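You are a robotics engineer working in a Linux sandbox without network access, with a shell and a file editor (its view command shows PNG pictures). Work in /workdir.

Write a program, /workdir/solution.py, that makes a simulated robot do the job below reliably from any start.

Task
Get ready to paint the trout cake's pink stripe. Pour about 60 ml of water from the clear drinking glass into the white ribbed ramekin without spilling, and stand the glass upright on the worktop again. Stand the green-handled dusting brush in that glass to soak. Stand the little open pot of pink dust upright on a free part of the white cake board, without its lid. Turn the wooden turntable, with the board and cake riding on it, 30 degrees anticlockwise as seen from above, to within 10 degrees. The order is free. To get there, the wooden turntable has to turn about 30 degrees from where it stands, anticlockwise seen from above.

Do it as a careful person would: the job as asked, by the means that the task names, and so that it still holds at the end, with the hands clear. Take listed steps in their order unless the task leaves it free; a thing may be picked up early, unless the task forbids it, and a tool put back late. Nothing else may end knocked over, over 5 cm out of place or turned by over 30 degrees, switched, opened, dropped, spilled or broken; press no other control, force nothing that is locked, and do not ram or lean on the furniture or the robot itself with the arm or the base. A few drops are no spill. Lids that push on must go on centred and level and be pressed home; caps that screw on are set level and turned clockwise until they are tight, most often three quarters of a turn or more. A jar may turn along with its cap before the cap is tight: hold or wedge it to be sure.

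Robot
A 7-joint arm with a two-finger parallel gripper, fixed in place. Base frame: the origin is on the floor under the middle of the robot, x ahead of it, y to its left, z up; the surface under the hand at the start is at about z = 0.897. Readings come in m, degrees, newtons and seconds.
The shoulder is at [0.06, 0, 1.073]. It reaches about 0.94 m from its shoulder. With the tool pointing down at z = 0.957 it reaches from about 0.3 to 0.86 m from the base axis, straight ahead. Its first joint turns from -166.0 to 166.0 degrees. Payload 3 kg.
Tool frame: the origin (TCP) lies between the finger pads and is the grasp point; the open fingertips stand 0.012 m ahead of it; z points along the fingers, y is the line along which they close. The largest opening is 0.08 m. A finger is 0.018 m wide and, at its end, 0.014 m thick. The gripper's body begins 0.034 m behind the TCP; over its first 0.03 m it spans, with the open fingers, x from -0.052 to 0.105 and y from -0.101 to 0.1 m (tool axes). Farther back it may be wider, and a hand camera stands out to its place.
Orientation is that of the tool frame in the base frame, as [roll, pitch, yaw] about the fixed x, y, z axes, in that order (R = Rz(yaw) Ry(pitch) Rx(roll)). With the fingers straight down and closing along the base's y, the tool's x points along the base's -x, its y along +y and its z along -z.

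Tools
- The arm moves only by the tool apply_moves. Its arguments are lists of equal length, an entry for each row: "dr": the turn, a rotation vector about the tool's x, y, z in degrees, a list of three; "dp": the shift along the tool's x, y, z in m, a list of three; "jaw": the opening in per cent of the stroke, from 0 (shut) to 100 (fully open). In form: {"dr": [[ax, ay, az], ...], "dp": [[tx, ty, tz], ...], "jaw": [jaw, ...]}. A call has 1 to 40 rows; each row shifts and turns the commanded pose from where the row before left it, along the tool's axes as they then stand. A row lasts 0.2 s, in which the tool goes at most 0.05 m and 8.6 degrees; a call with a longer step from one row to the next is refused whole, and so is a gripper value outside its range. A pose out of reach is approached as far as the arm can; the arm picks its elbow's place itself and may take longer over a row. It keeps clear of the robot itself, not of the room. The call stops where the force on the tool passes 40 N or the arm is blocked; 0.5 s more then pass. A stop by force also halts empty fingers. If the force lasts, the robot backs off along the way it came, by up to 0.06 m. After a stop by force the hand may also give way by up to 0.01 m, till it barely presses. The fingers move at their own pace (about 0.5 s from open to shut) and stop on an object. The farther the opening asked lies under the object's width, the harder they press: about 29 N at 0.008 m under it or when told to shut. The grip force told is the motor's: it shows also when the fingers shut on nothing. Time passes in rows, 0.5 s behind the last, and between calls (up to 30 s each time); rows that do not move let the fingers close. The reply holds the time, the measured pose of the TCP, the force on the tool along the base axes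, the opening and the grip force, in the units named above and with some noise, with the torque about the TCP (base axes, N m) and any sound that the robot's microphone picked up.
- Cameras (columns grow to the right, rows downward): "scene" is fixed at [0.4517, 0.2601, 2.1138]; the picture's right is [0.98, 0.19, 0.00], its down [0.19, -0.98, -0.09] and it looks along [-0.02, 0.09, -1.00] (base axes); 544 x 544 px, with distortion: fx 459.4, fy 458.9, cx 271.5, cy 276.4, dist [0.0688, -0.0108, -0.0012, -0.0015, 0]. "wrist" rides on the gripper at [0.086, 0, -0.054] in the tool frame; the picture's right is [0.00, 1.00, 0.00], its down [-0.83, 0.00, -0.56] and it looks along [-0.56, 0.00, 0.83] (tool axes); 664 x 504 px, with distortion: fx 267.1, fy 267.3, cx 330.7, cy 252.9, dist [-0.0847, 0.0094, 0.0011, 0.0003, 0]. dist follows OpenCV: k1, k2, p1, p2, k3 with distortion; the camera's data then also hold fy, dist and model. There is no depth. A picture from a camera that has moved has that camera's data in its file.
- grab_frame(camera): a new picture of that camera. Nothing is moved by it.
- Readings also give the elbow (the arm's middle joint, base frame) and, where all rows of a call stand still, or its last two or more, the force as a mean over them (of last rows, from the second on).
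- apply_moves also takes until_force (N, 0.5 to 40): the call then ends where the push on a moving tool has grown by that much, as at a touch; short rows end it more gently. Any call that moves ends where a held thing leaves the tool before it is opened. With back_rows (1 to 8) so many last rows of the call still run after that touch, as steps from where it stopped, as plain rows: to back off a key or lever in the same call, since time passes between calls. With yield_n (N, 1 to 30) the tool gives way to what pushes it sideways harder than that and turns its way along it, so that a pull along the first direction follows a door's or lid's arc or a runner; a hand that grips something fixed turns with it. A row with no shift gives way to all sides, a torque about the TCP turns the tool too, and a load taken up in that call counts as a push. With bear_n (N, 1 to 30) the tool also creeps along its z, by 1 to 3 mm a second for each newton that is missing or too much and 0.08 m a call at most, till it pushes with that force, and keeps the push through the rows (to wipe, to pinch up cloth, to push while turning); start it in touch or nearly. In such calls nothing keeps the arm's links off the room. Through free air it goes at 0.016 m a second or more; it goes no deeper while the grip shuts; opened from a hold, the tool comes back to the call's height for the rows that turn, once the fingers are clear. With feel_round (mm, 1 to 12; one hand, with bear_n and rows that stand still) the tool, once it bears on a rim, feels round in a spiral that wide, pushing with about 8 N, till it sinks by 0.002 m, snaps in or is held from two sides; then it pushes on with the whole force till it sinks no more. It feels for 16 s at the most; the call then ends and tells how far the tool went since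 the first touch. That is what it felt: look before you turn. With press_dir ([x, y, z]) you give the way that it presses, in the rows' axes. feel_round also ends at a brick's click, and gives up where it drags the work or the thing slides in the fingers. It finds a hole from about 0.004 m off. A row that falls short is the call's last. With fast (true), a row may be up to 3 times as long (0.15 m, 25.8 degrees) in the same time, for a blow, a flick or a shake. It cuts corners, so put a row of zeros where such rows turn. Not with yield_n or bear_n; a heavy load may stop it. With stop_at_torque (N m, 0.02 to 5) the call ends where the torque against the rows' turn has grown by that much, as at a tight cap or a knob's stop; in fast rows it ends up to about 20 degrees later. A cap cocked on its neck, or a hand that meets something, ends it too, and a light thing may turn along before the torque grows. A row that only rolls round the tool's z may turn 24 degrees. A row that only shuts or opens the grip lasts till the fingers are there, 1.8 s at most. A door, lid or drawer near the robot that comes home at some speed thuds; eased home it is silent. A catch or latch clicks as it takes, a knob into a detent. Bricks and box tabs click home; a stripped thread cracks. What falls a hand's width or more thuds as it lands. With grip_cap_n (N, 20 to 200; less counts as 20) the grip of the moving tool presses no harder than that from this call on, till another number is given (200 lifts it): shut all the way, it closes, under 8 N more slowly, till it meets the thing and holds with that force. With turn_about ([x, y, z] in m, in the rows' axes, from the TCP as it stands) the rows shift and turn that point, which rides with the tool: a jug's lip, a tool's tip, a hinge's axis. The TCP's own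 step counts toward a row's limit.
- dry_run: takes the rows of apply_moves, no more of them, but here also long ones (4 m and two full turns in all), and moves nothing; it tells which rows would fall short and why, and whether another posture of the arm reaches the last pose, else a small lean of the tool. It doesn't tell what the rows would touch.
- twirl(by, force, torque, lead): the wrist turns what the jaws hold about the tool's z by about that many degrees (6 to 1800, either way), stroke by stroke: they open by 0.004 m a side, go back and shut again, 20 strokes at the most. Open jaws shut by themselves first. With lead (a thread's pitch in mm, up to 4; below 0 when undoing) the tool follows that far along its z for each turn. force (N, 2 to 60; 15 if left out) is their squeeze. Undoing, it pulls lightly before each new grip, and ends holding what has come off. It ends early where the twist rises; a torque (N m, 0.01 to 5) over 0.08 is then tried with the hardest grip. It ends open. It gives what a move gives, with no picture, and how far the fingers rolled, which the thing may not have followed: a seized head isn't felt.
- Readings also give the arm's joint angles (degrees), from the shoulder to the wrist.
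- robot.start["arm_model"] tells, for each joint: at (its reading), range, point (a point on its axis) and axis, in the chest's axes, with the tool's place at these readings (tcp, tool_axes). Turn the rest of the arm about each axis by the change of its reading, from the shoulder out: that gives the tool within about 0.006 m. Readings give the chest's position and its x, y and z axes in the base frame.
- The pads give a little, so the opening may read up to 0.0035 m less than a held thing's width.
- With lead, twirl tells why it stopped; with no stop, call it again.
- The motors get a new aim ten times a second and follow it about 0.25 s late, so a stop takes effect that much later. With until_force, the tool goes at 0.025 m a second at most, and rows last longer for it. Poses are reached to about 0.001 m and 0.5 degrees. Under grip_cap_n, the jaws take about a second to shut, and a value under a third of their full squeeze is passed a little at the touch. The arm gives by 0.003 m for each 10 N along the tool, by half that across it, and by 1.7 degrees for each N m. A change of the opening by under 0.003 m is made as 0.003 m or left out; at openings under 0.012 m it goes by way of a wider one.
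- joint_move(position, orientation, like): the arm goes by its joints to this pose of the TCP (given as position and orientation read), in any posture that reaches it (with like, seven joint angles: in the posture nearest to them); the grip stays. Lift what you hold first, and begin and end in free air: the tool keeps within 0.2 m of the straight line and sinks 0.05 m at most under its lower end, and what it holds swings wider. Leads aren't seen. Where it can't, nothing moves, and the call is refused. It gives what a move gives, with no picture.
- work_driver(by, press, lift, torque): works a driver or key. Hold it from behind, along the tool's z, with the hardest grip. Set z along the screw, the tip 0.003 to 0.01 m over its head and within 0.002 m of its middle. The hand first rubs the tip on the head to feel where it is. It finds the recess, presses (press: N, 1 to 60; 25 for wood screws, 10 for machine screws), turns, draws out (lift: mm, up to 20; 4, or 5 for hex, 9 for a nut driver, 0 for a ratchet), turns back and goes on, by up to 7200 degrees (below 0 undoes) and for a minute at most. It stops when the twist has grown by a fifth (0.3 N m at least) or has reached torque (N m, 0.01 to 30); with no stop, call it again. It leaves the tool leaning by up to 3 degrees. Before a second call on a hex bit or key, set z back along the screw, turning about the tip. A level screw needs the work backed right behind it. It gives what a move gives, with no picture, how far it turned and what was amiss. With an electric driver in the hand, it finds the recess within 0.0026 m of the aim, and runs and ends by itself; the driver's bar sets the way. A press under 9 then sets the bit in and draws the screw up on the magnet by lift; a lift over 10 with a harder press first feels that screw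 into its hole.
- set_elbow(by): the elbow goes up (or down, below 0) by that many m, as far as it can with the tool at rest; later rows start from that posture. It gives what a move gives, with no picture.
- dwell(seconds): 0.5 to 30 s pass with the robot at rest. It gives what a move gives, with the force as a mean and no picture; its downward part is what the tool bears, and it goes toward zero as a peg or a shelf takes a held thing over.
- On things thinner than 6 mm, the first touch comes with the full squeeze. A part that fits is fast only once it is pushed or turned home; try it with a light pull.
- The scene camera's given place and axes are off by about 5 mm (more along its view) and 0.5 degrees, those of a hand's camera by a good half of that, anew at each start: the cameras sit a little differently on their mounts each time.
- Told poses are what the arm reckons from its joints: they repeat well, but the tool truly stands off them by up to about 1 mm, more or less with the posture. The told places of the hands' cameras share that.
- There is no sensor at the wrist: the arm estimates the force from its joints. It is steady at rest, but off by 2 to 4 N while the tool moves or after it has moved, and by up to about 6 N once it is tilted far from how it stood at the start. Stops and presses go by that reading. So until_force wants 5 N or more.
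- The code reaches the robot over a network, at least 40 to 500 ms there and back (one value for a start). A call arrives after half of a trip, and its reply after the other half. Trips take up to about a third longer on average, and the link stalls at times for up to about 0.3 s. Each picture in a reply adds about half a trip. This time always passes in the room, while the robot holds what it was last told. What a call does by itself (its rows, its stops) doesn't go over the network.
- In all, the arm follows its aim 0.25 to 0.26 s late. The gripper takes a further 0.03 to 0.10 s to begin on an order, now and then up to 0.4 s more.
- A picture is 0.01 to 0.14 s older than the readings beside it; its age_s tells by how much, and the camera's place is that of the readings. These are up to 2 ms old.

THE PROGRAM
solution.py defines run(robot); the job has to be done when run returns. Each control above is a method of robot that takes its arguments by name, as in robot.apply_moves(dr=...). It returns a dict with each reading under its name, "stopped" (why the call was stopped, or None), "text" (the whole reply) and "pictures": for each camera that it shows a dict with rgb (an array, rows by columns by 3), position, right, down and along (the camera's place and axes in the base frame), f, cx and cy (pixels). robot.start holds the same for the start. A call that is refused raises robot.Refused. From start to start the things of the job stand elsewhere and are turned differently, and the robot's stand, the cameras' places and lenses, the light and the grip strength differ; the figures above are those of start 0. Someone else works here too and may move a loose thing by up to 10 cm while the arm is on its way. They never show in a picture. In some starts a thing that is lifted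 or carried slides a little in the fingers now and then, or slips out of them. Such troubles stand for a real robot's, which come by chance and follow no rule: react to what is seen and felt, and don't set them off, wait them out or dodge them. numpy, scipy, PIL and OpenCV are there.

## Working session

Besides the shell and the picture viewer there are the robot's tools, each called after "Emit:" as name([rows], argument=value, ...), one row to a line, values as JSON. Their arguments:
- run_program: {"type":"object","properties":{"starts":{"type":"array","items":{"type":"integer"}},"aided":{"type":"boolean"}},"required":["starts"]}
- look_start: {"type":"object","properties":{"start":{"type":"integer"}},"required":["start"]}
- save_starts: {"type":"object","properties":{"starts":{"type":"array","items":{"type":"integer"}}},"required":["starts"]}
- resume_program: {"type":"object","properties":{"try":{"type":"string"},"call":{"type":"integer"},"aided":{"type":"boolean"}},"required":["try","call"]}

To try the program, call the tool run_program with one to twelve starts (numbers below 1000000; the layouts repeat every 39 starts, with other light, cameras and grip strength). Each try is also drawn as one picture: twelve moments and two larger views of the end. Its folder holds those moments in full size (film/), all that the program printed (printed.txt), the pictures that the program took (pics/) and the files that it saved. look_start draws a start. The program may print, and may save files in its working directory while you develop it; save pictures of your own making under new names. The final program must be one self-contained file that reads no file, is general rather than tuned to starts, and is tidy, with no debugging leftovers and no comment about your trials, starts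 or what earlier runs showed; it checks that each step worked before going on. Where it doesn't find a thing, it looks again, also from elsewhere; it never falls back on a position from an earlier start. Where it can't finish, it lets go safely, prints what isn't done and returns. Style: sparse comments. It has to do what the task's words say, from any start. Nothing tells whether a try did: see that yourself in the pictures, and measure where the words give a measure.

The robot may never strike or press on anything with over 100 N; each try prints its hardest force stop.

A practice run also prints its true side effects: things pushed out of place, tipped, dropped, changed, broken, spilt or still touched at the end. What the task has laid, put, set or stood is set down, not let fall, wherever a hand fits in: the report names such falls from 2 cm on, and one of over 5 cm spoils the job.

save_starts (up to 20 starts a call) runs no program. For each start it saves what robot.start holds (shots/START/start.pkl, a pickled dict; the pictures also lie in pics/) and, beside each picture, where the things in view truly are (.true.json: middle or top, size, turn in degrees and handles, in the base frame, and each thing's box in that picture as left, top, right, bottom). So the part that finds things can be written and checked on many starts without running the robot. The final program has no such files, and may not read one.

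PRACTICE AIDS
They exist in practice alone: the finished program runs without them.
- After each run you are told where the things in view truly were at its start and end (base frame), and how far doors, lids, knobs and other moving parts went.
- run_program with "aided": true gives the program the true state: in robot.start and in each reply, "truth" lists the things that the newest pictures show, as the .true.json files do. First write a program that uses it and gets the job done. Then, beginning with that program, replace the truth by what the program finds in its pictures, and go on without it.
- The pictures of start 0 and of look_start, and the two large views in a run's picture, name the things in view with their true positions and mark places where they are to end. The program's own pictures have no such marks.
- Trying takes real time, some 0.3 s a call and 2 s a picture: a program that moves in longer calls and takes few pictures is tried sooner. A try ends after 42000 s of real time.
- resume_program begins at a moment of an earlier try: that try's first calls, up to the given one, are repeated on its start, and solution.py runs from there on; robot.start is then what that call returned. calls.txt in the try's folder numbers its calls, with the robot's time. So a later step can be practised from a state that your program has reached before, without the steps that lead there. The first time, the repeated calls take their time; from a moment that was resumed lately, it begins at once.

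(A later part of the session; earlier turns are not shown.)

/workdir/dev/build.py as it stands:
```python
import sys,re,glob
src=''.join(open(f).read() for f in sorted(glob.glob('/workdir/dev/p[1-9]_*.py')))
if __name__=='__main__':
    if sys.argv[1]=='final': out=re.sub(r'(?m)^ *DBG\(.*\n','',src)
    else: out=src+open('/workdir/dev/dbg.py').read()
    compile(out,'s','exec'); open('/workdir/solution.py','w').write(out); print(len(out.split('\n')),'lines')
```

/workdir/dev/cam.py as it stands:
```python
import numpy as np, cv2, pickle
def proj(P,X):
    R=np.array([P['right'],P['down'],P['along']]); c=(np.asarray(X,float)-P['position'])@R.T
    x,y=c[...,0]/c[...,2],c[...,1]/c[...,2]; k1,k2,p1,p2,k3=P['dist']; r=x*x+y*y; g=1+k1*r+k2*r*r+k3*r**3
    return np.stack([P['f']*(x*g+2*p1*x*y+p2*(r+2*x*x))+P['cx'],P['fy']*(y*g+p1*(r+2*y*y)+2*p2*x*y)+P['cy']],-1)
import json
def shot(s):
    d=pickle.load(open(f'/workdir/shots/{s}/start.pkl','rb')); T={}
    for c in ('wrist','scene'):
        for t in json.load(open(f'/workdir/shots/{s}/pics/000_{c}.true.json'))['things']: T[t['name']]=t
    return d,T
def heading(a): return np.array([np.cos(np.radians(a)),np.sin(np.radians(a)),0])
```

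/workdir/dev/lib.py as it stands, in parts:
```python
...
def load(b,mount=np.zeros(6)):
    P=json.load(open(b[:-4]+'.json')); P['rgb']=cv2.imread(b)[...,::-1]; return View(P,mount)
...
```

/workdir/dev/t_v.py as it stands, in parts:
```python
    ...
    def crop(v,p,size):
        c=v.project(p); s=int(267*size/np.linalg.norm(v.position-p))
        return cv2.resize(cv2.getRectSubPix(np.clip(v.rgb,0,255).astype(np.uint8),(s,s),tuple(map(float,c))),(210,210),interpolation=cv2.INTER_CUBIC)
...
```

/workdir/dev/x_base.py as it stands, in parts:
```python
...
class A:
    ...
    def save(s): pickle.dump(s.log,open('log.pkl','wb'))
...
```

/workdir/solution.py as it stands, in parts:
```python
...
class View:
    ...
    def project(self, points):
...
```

Emit:
run_program(starts=[72419,153862,238105,319774,406238,482951,575690,639247,724803,817566,902134,974328])

```text
start 72419: the program ran to its end; ended at 249 s after 142 calls; force stops 0; side effects: none; picture: runs/041_start72419/film.png
truly, at the start (base frame, m): water glass middle [0.464, 0.153, 0.938], turned 132.0 degrees; ramekin middle [0.659, 0.348, 0.923], turned -63.0 degrees; dusting brush middle [0.374, 0.25, 0.907], turned 44.0 degrees; pink dust pot middle [0.894, 0.027, 0.915], turned -70.0 degrees; cake board middle [0.384, 0.616, 0.942], turned 157.0 degrees; wooden turntable middle [0.335, 0.6, 0.927], turned to -0.0 degrees (shut 0.0, open 360.0); flat brush middle [0.596, 0.133, 0.904], turned -43.0 degrees; pink pot lid middle [0.619, 0.084, 0.903], turned 132.0 degrees; blue dust pot middle [0.535, 0.432, 0.962], turned 99.0 degrees
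truly, at the end (base frame, m): water glass middle [0.471, 0.145, 0.938], turned 132.0 degrees; ramekin middle [0.659, 0.348, 0.923], turned -63.0 degrees; dusting brush middle [0.451, 0.177, 0.995], turned -151.0 degrees; pink dust pot middle [0.554, 0.505, 0.962], turned -26.0 degrees; cake board middle [0.37, 0.638, 0.942], turned -174.0 degrees; wooden turntable middle [0.335, 0.6, 0.927], turned to 29.3 degrees (shut 0.0, open 360.0); flat brush middle [0.596, 0.133, 0.904], turned -43.0 degrees; pink pot lid middle [0.619, 0.084, 0.903], turned 132.0 degrees; green pot lid middle [0.451, 0.508, 0.951], turned -178.0 degrees; green dust pot middle [0.498, 0.544, 0.962], turned 102.0 degrees
truly, parts that move: wooden turntable turns from 0 (shut) to 360 (open) degrees: -0 at the start, -0 to 29.3 on the way, 29.3 at the end
The board is seen turned by 29 degrees
Done: turn the turntable
The glass went from 109 to 49 ml
Done: pour the water
Done: stand the pink dust on the board
Done: stand the brush in the glass

start 153862: the program ran to its end; ended at 267 s after 143 calls; force stops 0; side effects: none; picture: runs/041_start153862/film.png
truly, at the start (base frame, m): water glass middle [0.638, -0.293, 0.928], turned 34.0 degrees; ramekin middle [0.864, -0.331, 0.914], turned 95.0 degrees; dusting brush middle [0.524, -0.187, 0.897], turned 2.0 degrees; pink dust pot middle [0.565, -0.716, 0.905], turned -131.0 degrees; cake board middle [0.776, 0.078, 0.933], turned 114.0 degrees; wooden turntable middle [0.729, 0.099, 0.918], turned to -0.0 degrees (shut 0.0, open 360.0); trout cake middle [0.765, 0.076, 0.978], turned 114.0 degrees; green pot lid middle [0.679, -0.04, 0.941], turned 110.0 degrees
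truly, at the end (base frame, m): water glass middle [0.637, -0.293, 0.928], turned 34.0 degrees; ramekin middle [0.864, -0.331, 0.914], turned 95.0 degrees; dusting brush middle [0.657, -0.261, 0.985], turned 139.0 degrees; pink dust pot middle [0.704, 0.317, 0.953], turned -109.0 degrees; cake board middle [0.781, 0.103, 0.933], turned 143.0 degrees; wooden turntable middle [0.729, 0.099, 0.918], turned to 28.9 degrees (shut 0.0, open 360.0); green pot lid middle [0.753, -0.047, 0.941], turned 139.0 degrees; green dust pot middle [0.812, -0.052, 0.953], turned 59.0 degrees; flat brush middle [0.61, -0.426, 0.894], turned -84.0 degrees; blue dust pot middle [0.886, -0.11, 0.953], turned 85.0 degrees; pink pot lid middle [0.594, -0.475, 0.894], turned 89.0 degrees; blue pot lid middle [0.886, -0.055, 0.941], turned 138.0 degrees; trout cake middle [0.771, 0.096, 0.978], turned 143.0 degrees
truly, parts that move: wooden turntable turns from 0 (shut) to 360 (open) degrees: -0 at the start, -0 to 29.2 on the way, 28.9 at the end
The board is seen turned by 29 degrees
Done: turn the turntable
The glass went from 111 to 50 ml
Done: pour the water
Done: stand the pink dust on the board
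Done: stand the brush in the glass

start 238105: the program ran to its end; ended at 263 s after 147 calls; force stops 0; side effects: none; picture: runs/041_start238105/film.png
truly, at the start (base frame, m): water glass middle [0.574, 0.157, 0.931], turned -51.0 degrees; ramekin middle [0.87, 0.228, 0.917], turned 3.0 degrees; dusting brush middle [0.44, 0.204, 0.9], turned 43.0 degrees; pink dust pot middle [0.708, -0.056, 0.908], turned 155.0 degrees; cake board middle [0.458, 0.57, 0.936], turned 155.0 degrees; wooden turntable middle [0.408, 0.555, 0.921], turned to -0.0 degrees (shut 0.0, open 360.0); trout cake middle [0.45, 0.561, 0.981], turned 155.0 degrees
truly, at the end (base frame, m): water glass middle [0.573, 0.156, 0.931], turned -48.0 degrees; ramekin middle [0.87, 0.228, 0.917], turned 3.0 degrees; dusting brush middle [0.555, 0.188, 0.988], turned -160.0 degrees; pink dust pot middle [0.623, 0.456, 0.956], turned -161.0 degrees; cake board middle [0.444, 0.592, 0.936], turned -175.0 degrees; wooden turntable middle [0.408, 0.555, 0.921], turned to 29.7 degrees (shut 0.0, open 360.0); flat brush middle [0.661, 0.08, 0.897], turned -44.0 degrees; green pot lid middle [0.523, 0.462, 0.944], turned -179.0 degrees; green dust pot middle [0.57, 0.497, 0.956], turned 101.0 degrees; pink pot lid middle [0.681, 0.032, 0.897], turned 130.0 degrees; blue dust pot middle [0.664, 0.503, 0.956], turned 127.0 degrees; blue pot lid middle [0.628, 0.544, 0.944], turned -180.0 degrees
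truly, parts that move: wooden turntable turns from 0 (shut) to 360 (open) degrees: -0 at the start, -0 to 29.9 on the way, 29.7 at the end
The board is seen turned by 30 degrees
Done: turn the turntable
The glass went from 111 to 51 ml
Done: pour the water
Done: stand the pink dust on the board
Done: stand the brush in the glass

start 319774: the program ran to its end; ended at 283 s after 141 calls; force stops 0; side effects: none; picture: runs/041_start319774/film.png
truly, at the start (base frame, m): water glass middle [0.496, 0.139, 0.947], turned 136.0 degrees; ramekin middle [0.775, 0.333, 0.933], turned -108.0 degrees; dusting brush middle [0.399, 0.228, 0.916], turned 49.0 degrees; pink dust pot middle [0.673, -0.026, 0.924], turned -48.0 degrees; cake board middle [0.378, 0.594, 0.952], turned 161.0 degrees; wooden turntable middle [0.33, 0.574, 0.937], turned to -0.0 degrees (shut 0.0, open 360.0); pink pot lid middle [0.656, 0.083, 0.913], turned 136.0 degrees; flat brush middle [0.632, 0.127, 0.913], turned -37.0 degrees; work sheet middle [0.752, 0.039, 0.91], its own corners [[0.999, 0.022, 0.911], [0.691, 0.278, 0.91], [0.506, 0.055, 0.91], [0.814, -0.201, 0.91]], 100% lying open
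truly, at the end (base frame, m): water glass middle [0.504, 0.131, 0.947], turned 136.0 degrees; ramekin middle [0.775, 0.333, 0.933], turned -108.0 degrees; dusting brush middle [0.478, 0.158, 1.004], turned -123.0 degrees; pink dust pot middle [0.56, 0.5, 0.972], turned 15.0 degrees; cake board middle [0.362, 0.615, 0.952], turned -169.0 degrees; wooden turntable middle [0.33, 0.574, 0.937], turned to 29.5 degrees (shut 0.0, open 360.0); flat brush middle [0.632, 0.127, 0.913], turned -37.0 degrees; pink pot lid middle [0.656, 0.083, 0.913], turned 136.0 degrees; green pot lid middle [0.454, 0.492, 0.96], turned -173.0 degrees; green dust pot middle [0.497, 0.532, 0.972], turned 107.0 degrees
truly, parts that move: wooden turntable turns from 0 (shut) to 360 (open) degrees: -0 at the start, -0 to 29.5 on the way, 29.5 at the end
The board is seen turned by 30 degrees
Done: turn the turntable
The glass went from 109 to 50 ml
Done: pour the water
Done: stand the pink dust on the board
Done: stand the brush in the glass

start 406238: the program ran to its end; ended at 271 s after 141 calls; force stops 0; side effects: none; picture: runs/041_start406238/film.png
truly, at the start (base frame, m): water glass middle [0.427, -0.012, 0.936], turned 94.0 degrees; ramekin middle [0.586, 0.0, 0.921], turned 94.0 degrees; dusting brush middle [0.414, 0.119, 0.905], turned 7.0 degrees; pink dust pot middle [0.666, -0.41, 0.913], turned 54.0 degrees; cake board middle [0.643, 0.405, 0.94], turned 119.0 degrees; wooden turntable middle [0.594, 0.422, 0.925], turned to -0.0 degrees (shut 0.0, open 360.0); blue dust pot middle [0.652, 0.168, 0.96], turned 61.0 degrees; flat brush middle [0.521, -0.112, 0.902], turned -80.0 degrees; green dust pot middle [0.608, 0.251, 0.96],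 turned 35.0 degrees; blue pot lid middle [0.675, 0.218, 0.949], turned 114.0 degrees; pink pot lid middle [0.509, -0.161, 0.901], turned 94.0 degrees; green pot lid middle [0.556, 0.279, 0.949], turned 115.0 degrees; mixing dish middle [0.605, -0.239, 0.905], turned 94.0 degrees; work sheet middle [0.551, -0.258, 0.898], its own corners [[0.724, -0.435, 0.899], [0.665, -0.039, 0.899], [0.378, -0.082, 0.898], [0.437, -0.477, 0.898]], 100% lying open
truly, at the end (base frame, m): water glass middle [0.425, -0.023, 0.936], turned 92.0 degrees; ramekin middle [0.586, 0.0, 0.921], turned 94.0 degrees; dusting brush middle [0.422, 0.015, 0.992], turned 172.0 degrees; pink dust pot middle [0.711, 0.221, 0.96], turned 2.0 degrees; cake board middle [0.645, 0.432, 0.94], turned 149.0 degrees; wooden turntable middle [0.594, 0.422, 0.925], turned to 29.8 degrees (shut 0.0, open 360.0); flat brush middle [0.521, -0.112, 0.902], turned -80.0 degrees; pink pot lid middle [0.509, -0.161, 0.901], turned 94.0 degrees; green pot lid middle [0.632, 0.279, 0.949], turned 145.0 degrees; green dust pot middle [0.691, 0.281, 0.96], turned 65.0 degrees; blue dust pot middle [0.771, 0.231, 0.96], turned 91.0 degrees
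truly, parts that move: wooden turntable turns from 0 (shut) to 360 (open) degrees: -0 at the start, -0 to 29.9 on the way, 29.8 at the end
The board is seen turned by 30 degrees
Done: turn the turntable
The glass went from 110 to 50 ml
Done: pour the water
Done: stand the pink dust on the board
Done: stand the brush in the glass

start 482951: the program ran to its end; ended at 266 s after 141 calls; force stops 0; side effects: none; picture: runs/041_start482951/film.png
truly, at the start (base frame, m): water glass middle [0.427, -0.012, 0.929], turned 94.0 degrees; ramekin middle [0.586, 0.001, 0.915], turned 94.0 degrees; dusting brush middle [0.414, 0.119, 0.898], turned 7.0 degrees; pink dust pot middle [0.666, -0.409, 0.906], turned 54.0 degrees; cake board middle [0.642, 0.405, 0.934], turned 119.0 degrees; wooden turntable middle [0.594, 0.422, 0.919], turned to -0.0 degrees (shut 0.0, open 360.0); pink pot lid middle [0.509, -0.161, 0.895], turned 94.0 degrees; flat brush middle [0.521, -0.112, 0.895], turned -80.0 degrees; work sheet middle [0.551, -0.258, 0.892], its own corners [[0.724, -0.434, 0.893], [0.665, -0.039, 0.892], [0.378, -0.081, 0.892], [0.437, -0.477, 0.892]], 100% lying open; mixing dish middle [0.605, -0.239, 0.899], turned 94.0 degrees
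truly, at the end (base frame, m): water glass middle [0.427, -0.022, 0.929], turned 94.0 degrees; ramekin middle [0.586, 0.001, 0.915], turned 94.0 degrees; dusting brush middle [0.422, 0.015, 0.986], turned -173.0 degrees; pink dust pot middle [0.701, 0.218, 0.954], turned 2.0 degrees; cake board middle [0.645, 0.431, 0.934], turned 149.0 degrees; wooden turntable middle [0.594, 0.422, 0.919], turned to 29.3 degrees (shut 0.0, open 360.0); flat brush middle [0.521, -0.112, 0.895], turned -80.0 degrees; pink pot lid middle [0.509, -0.161, 0.895], turned 94.0 degrees; green pot lid middle [0.631, 0.279, 0.942], turned 145.0 degrees; green dust pot middle [0.69, 0.28, 0.954], turned 65.0 degrees; blue dust pot middle [0.769, 0.229, 0.954], turned 91.0 degrees
truly, parts that move: wooden turntable turns from 0 (shut) to 360 (open) degrees: -0 at the start, -0 to 29.3 on the way, 29.3 at the end
The board is seen turned by 29 degrees
Done: turn the turntable
The glass went from 109 to 50 ml
Done: pour the water
Done: stand the pink dust on the board
Done: stand the brush in the glass

start 575690: the program ran to its end; ended at 255 s after 141 calls; force stops 0; side effects: none; picture: runs/041_start575690/film.png
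truly, at the start (base frame, m): water glass middle [0.507, 0.168, 0.939], turned 138.0 degrees; ramekin middle [0.624, 0.304, 0.924], turned -45.0 degrees; dusting brush middle [0.407, 0.254, 0.908], turned 51.0 degrees; pink dust pot middle [0.852, 0.049, 0.916], turned 41.0 degrees; cake board middle [0.375, 0.618, 0.943], turned 163.0 degrees; wooden turntable middle [0.328, 0.597, 0.928], turned to -0.0 degrees (shut 0.0, open 360.0); pink pot lid middle [0.669, 0.116, 0.904], turned 138.0 degrees; flat brush middle [0.644, 0.159, 0.905], turned -37.0 degrees; work sheet middle [0.767, 0.076, 0.902], its own corners [[1.014, 0.067, 0.902], [0.698, 0.313, 0.902], [0.52, 0.084, 0.901], [0.836, -0.162, 0.902]], 100% lying open
truly, at the end (base frame, m): water glass middle [0.513, 0.157, 0.939], turned 135.0 degrees; ramekin middle [0.624, 0.304, 0.924], turned -45.0 degrees; dusting brush middle [0.496, 0.19, 0.996], turned -147.0 degrees; pink dust pot middle [0.553, 0.527, 0.964], turned 55.0 degrees; cake board middle [0.359, 0.639, 0.943], turned -168.0 degrees; wooden turntable middle [0.328, 0.597, 0.928], turned to 29.1 degrees (shut 0.0, open 360.0); flat brush middle [0.644, 0.159, 0.905], turned -37.0 degrees; pink pot lid middle [0.669, 0.116, 0.904], turned 138.0 degrees; green pot lid middle [0.454, 0.519, 0.952], turned -172.0 degrees; green dust pot middle [0.496, 0.56, 0.964], turned 108.0 degrees
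truly, parts that move: wooden turntable turns from 0 (shut) to 360 (open) degrees: -0 at the start, -0 to 29.3 on the way, 29.1 at the end
The board is seen turned by 30 degrees
Done: turn the turntable
The glass went from 109 to 55 ml
Done: pour the water
Done: stand the pink dust on the board
Done: stand the brush in the glass

start 639247: the program ran to its end; ended at 262 s after 144 calls; force stops 0; side effects: none; picture: runs/041_start639247/film.png
truly, at the start (base frame, m): water glass middle [0.527, 0.229, 0.937], turned 125.0 degrees; ramekin middle [0.668, 0.094, 0.923], turned 169.0 degrees; dusting brush middle [0.28, 0.326, 0.906], turned 9.0 degrees; pink dust pot middle [0.38, -0.256, 0.914], turned -16.0 degrees; cake board middle [0.499, 0.62, 0.942], turned 121.0 degrees; wooden turntable middle [0.45, 0.635, 0.927], turned to -0.0 degrees (shut 0.0, open 360.0); pink pot lid middle [0.385, 0.049, 0.903], turned 96.0 degrees; flat brush middle [0.396, 0.099, 0.903], turned -80.0 degrees; mixing dish middle [0.484, -0.025, 0.907], turned 96.0 degrees; work sheet middle [0.431, -0.046, 0.9], its own corners [[0.609, -0.217, 0.901], [0.537, 0.177, 0.9], [0.252, 0.124, 0.9], [0.324, -0.269, 0.9]], 100% lying open; blue dust pot middle [0.517, 0.383, 0.962], turned 63.0 degrees
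truly, at the end (base frame, m): water glass middle [0.527, 0.229, 0.937], turned 125.0 degrees; ramekin middle [0.668, 0.094, 0.923], turned 169.0 degrees; dusting brush middle [0.525, 0.192, 0.994], turned -4.0 degrees; cake board middle [0.501, 0.646, 0.942], turned 150.0 degrees; wooden turntable middle [0.45, 0.635, 0.927], turned to 29.1 degrees (shut 0.0, open 360.0); blue dust pot middle [0.631, 0.447, 0.962], turned 92.0 degrees; green dust pot middle [0.55, 0.496, 0.962], turned 66.0 degrees; green pot lid middle [0.491, 0.493, 0.95], turned 146.0 degrees; flat brush middle [0.396, 0.099, 0.903], turned -80.0 degrees; pink pot lid middle [0.385, 0.049, 0.903], turned 96.0 degrees; mixing dish middle [0.484, -0.025, 0.907], turned 96.0 degrees
truly, parts that move: wooden turntable turns from 0 (shut) to 360 (open) degrees: -0 at the start, -0.1 to 29.1 on the way, 29.1 at the end
The board is seen turned by 29 degrees
Done: turn the turntable
The glass went from 109 to 48 ml
Done: pour the water
Done: stand the pink dust on the board
Done: stand the brush in the glass

start 724803: the program ran to its end; ended at 288 s after 162 calls; force stops 0; side effects: spilled 6 ml or g; something was spilt; picture: runs/041_start724803/film.png
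truly, at the start (base frame, m): water glass middle [0.309, -0.7, 0.944], turned 91.0 degrees; ramekin middle [0.342, -0.869, 0.93], turned -168.0 degrees; dusting brush middle [0.218, -0.473, 0.913], turned -38.0 degrees; pink dust pot middle [0.002, -0.745, 0.921], turned -35.0 degrees; cake board middle [0.582, -0.433, 0.949], turned 74.0 degrees; wooden turntable middle [0.56, -0.386, 0.934], turned to -0.0 degrees (shut 0.0, open 360.0); green pot lid middle [0.432, -0.46, 0.957], turned 70.0 degrees; green dust pot middle [0.449, -0.517, 0.969], turned -10.0 degrees; trout cake middle [0.572, -0.426, 0.995], turned 74.0 degrees; blue dust pot middle [0.421, -0.607, 0.969], turned 16.0 degrees; blue pot lid middle [0.472, -0.588, 0.957], turned 69.0 degrees
truly, at the end (base frame, m): water glass middle [0.309, -0.7, 0.944], turned 92.0 degrees; ramekin middle [0.342, -0.869, 0.93], turned -168.0 degrees; dusting brush middle [0.345, -0.689, 1.001], turned 71.0 degrees; pink dust pot middle [0.684, -0.199, 0.969], turned 11.0 degrees; cake board middle [0.602, -0.416, 0.949], turned 103.0 degrees; wooden turntable middle [0.56, -0.386, 0.934], turned to 28.8 degrees (shut 0.0, open 360.0); green pot lid middle [0.484, -0.513, 0.957], turned 99.0 degrees; green dust pot middle [0.526, -0.555, 0.969], turned 19.0 degrees; blue dust pot middle [0.545, -0.647, 0.969], turned 45.0 degrees; blue pot lid middle [0.581, -0.605, 0.957], turned 98.0 degrees; flat brush middle [0.131, -0.71, 0.91], turned -127.0 degrees; trout cake middle [0.59, -0.416, 0.995], turned 103.0 degrees; pink pot lid middle [0.087, -0.738, 0.91], turned 49.0 degrees
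truly, parts that move: wooden turntable turns from 0 (shut) to 360 (open) degrees: -0 at the start, -0 to 29.2 on the way, 28.8 at the end
The board is seen turned by 29 degrees
Done: turn the turntable
Trouble: the glass slipped out of the fingers
The glass went from 111 to 46 ml
Not done: pour the water (about 6 ml were spilt or poured too much)
Done: stand the pink dust on the board
Done: stand the brush in the glass

start 817566: the program ran to its end; ended at 254 s after 142 calls; force stops 0; side effects: none; picture: runs/041_start817566/film.png
truly, at the start (base frame, m): water glass middle [0.596, 0.051, 0.939], turned 130.0 degrees; ramekin middle [0.719, 0.154, 0.924], turned 130.0 degrees; dusting brush middle [0.509, 0.15, 0.908], turned 43.0 degrees; pink dust pot middle [0.852, -0.213, 0.916], turned -17.0 degrees; cake board middle [0.529, 0.515, 0.943], turned 155.0 degrees; wooden turntable middle [0.479, 0.501, 0.928], turned to -0.0 degrees (shut 0.0, open 360.0); flat brush middle [0.73, 0.025, 0.905], turned -45.0 degrees
truly, at the end (base frame, m): water glass middle [0.602, 0.042, 0.939], turned 130.0 degrees; ramekin middle [0.719, 0.154, 0.924], turned 130.0 degrees; dusting brush middle [0.593, 0.079, 0.995], turned -165.0 degrees; pink dust pot middle [0.696, 0.401, 0.963], turned 30.0 degrees; cake board middle [0.515, 0.538, 0.943], turned -176.0 degrees; wooden turntable middle [0.479, 0.501, 0.928], turned to 29.2 degrees (shut 0.0, open 360.0); flat brush middle [0.73, 0.025, 0.905], turned -45.0 degrees; pink pot lid middle [0.75, -0.023, 0.904], turned 130.0 degrees; green pot lid middle [0.592, 0.406, 0.952], turned -180.0 degrees; green dust pot middle [0.64, 0.441, 0.963], turned 100.0 degrees
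truly, parts that move: wooden turntable turns from 0 (shut) to 360 (open) degrees: -0 at the start, -0 to 29.2 on the way, 29.2 at the end
The board is seen turned by 29 degrees
Done: turn the turntable
The glass went from 109 to 51 ml
Done: pour the water
Done: stand the pink dust on the board
Done: stand the brush in the glass

start 902134: the program ran to its end; ended at 248 s after 142 calls; force stops 0; side effects: none; picture: runs/041_start902134/film.png
truly, at the start (base frame, m): water glass middle [0.496, 0.011, 0.934], turned 129.0 degrees; ramekin middle [0.57, 0.112, 0.919], turned 42.0 degrees; dusting brush middle [0.41, 0.111, 0.903], turned 42.0 degrees; pink dust pot middle [0.812, -0.319, 0.911], turned 72.0 degrees; cake board middle [0.434, 0.476, 0.938], turned 154.0 degrees; wooden turntable middle [0.384, 0.463, 0.923], turned to -0.0 degrees (shut 0.0, open 360.0); flat brush middle [0.63, -0.017, 0.9], turned -45.0 degrees; pink pot lid middle [0.649, -0.064, 0.899], turned 129.0 degrees; work sheet middle [0.739, -0.119, 0.896], its own corners [[0.982, -0.165, 0.897], [0.707, 0.125, 0.897], [0.496, -0.074, 0.896], [0.771, -0.364, 0.896]], 100% lying open
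truly, at the end (base frame, m): water glass middle [0.501, 0.003, 0.934], turned 129.0 degrees; ramekin middle [0.57, 0.112, 0.919], turned 42.0 degrees; dusting brush middle [0.492, 0.04, 0.99], turned -170.0 degrees; pink dust pot middle [0.598, 0.362, 0.958], turned -81.0 degrees; cake board middle [0.421, 0.499, 0.938], turned -176.0 degrees; wooden turntable middle [0.384, 0.463, 0.923], turned to 29.2 degrees (shut 0.0, open 360.0); flat brush middle [0.63, -0.017, 0.9], turned -45.0 degrees; pink pot lid middle [0.649, -0.064, 0.899], turned 129.0 degrees; green pot lid middle [0.497, 0.366, 0.947], turned 179.0 degrees; green dust pot middle [0.545, 0.401, 0.958], turned 100.0 degrees
truly, parts that move: wooden turntable turns from 0 (shut) to 360 (open) degrees: -0 at the start, -0 to 29.3 on the way, 29.2 at the end
The board is seen turned by 30 degrees
Done: turn the turntable
The glass went from 109 to 50 ml
Done: pour the water
Done: stand the pink dust on the board
Done: stand the brush in the glass

start 974328: the program ran to its end; ended at 251 s after 142 calls; force stops 0; side effects: none; picture: runs/041_start974328/film.png
truly, at the start (base frame, m): water glass middle [0.587, 0.203, 0.937], turned 139.0 degrees; ramekin middle [0.692, 0.324, 0.922], turned 139.0 degrees; dusting brush middle [0.486, 0.287, 0.906], turned 52.0 degrees; pink dust pot middle [0.798, 0.211, 0.914], turned 126.0 degrees; cake board middle [0.447, 0.651, 0.941], turned 164.0 degrees; wooden turntable middle [0.4, 0.629, 0.926], turned to -0.0 degrees (shut 0.0, open 360.0); green pot lid middle [0.474, 0.501, 0.95], turned 160.0 degrees; trout cake middle [0.441, 0.641, 0.987], turned 164.0 degrees; green dust pot middle [0.531, 0.517, 0.961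], turned 80.0 degrees
truly, at the end (base frame, m): water glass middle [0.595, 0.196, 0.937], turned 139.0 degrees; ramekin middle [0.692, 0.324, 0.922], turned 139.0 degrees; dusting brush middle [0.576, 0.228, 0.993], turned -149.0 degrees; pink dust pot middle [0.631, 0.568, 0.961], turned -129.0 degrees; cake board middle [0.43, 0.671, 0.941], turned -166.0 degrees; wooden turntable middle [0.4, 0.629, 0.926], turned to 29.7 degrees (shut 0.0, open 360.0); flat brush middle [0.723, 0.198, 0.902], turned -38.0 degrees; pink pot lid middle [0.75, 0.155, 0.902], turned 139.0 degrees; green pot lid middle [0.528, 0.554, 0.95], turned -170.0 degrees; green dust pot middle [0.569, 0.597, 0.961], turned 110.0 degrees
truly, parts that move: wooden turntable turns from 0 (shut) to 360 (open) degrees: -0 at the start, -0 to 29.7 on the way, 29.7 at the end
The board is seen turned by 30 degrees
Done: turn the turntable
The glass went from 110 to 51 ml
Done: pour the water
Done: stand the pink dust on the board
Done: stand the brush in the glass
```

```bash
cd /workdir/dev; cat > t_end.py <<'E'
from lib import *
from PIL import Image, ImageDraw
T={238105:([0.623,0.456,0.956],[0.573,0.156,0.95],[0.87,0.228,0.93]),319774:([0.56,0.5,0.972],[0.504,0.131,0.97],[0.775,0.333,0.94]),
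406238:([0.711,0.221,0.96],[0.425,-0.023,0.96],[0.586,0,0.93]),482951:([0.701,0.218,0.954],[0.427,-0.022,0.95],[0.586,0,0.925]),
575690:([0.553,0.527,0.964],[0.513,0.157,0.96],[0.624,0.304,0.93]),639247:([0.57,0.435,0.962],[0.527,0.229,0.96],[0.668,0.094,0.93]),
724803:([0.684,-0.199,0.969],[0.309,-0.7,0.965],[0.342,-0.869,0.94]),817566:([0.696,0.401,0.963],[0.602,0.042,0.96],[0.719,0.154,0.93]),
902134:([0.598,0.362,0.958],[0.501,0.003,0.955],[0.57,0.112,0.93]),974328:([0.631,0.568,0.961],[0.595,0.196,0.96],[0.692,0.324,0.93])}
W=220
s=Image.new("RGB",(W*6,W*5))
for i,(k,ps) in enumerate(T.items()):
    fs=sorted(glob.glob(f'/workdir/runs/041_start{k}/pics/*_wrist.png'))[-10:]
    for j,p in enumerate(ps):
        use=fs[:2] if j==0 else fs[-2:] if j==1 else fs
        f=min(use,key=lambda f:np.linalg.norm(load(f).project(p)-[331,200]))
        x,y=load(f).project(p); h=80
        im=Image.open(f).convert("RGB").crop((int(x-h),int(y-h),int(x+h),int(y+h))).resize((W,W),Image.LANCZOS)
        ImageDraw.Draw(im).text((3,3),str(k),fill=(255,255,0))
        s.paste(im,(((i%2)*3+j)*W,(i//2)*W))
s.save('/tmp/a.png')
E
python3 t_end.py; cd ..; cmp solution.py runs/041_start974328/solution.py && echo "solution.py is the tested file"; grep -n "DBG\|open(\|pickle\|truth" solution.py; sed -n 44,51p runs/041_start724803/calls.txt
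```

```text
solution.py is the tested file
44 82.7 s grab_frame
45 83.9 s apply_moves
46 86.0 s apply_moves
47 87.2 s apply_moves
48 88.6 s apply_moves
49 90.5 s apply_moves
50 91.7 s apply_moves
51 94.6 s joint_move
```

View /tmp/a.png

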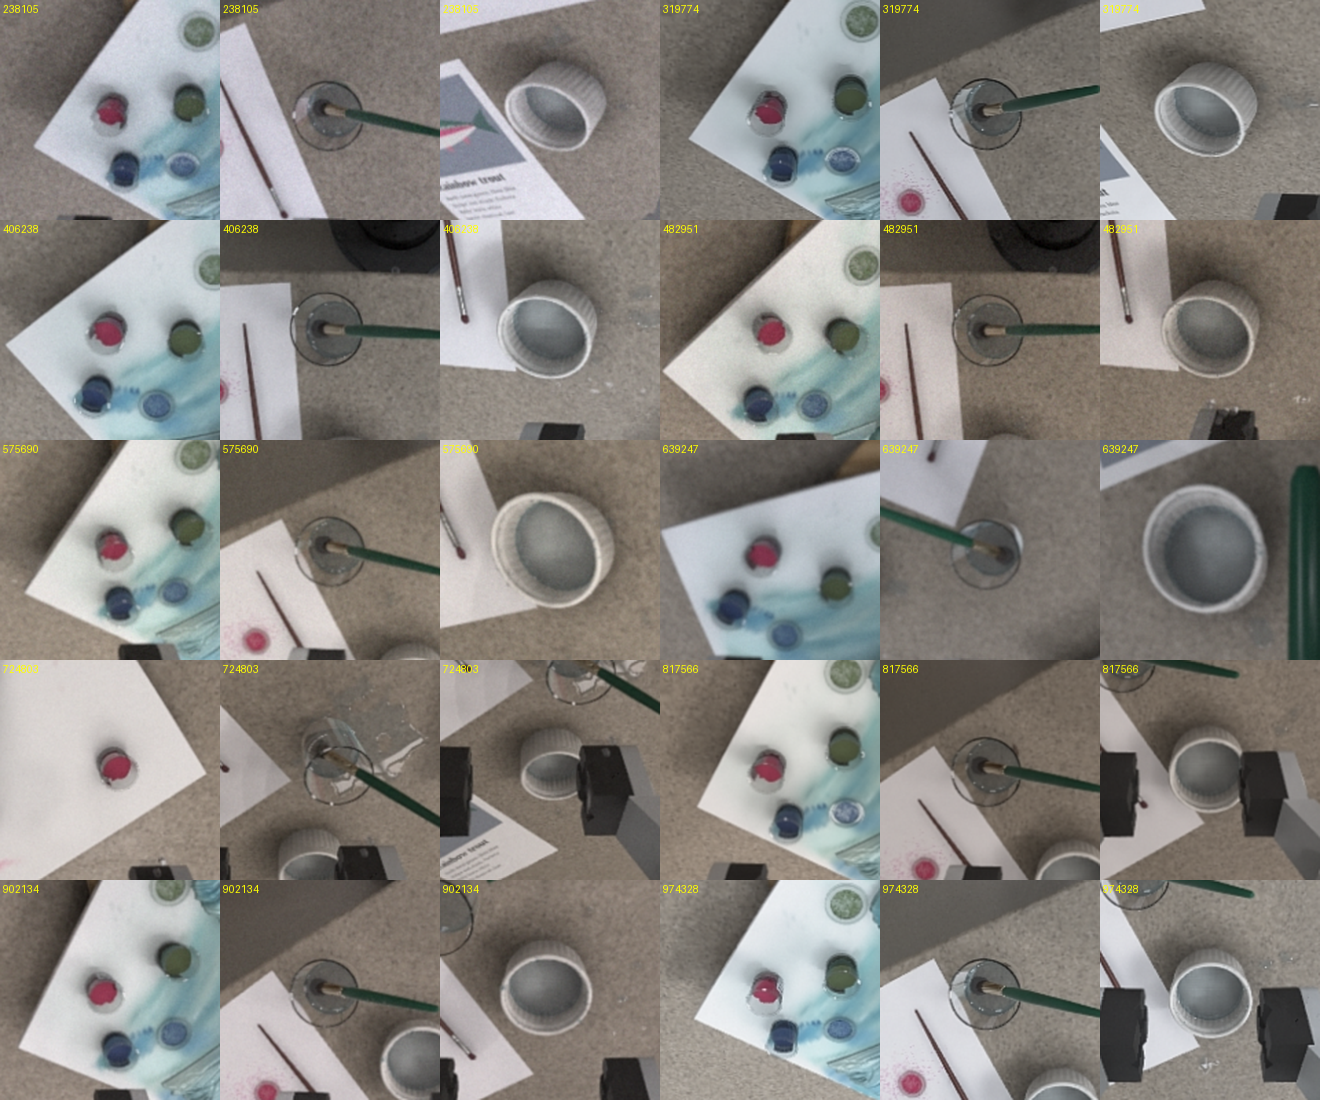

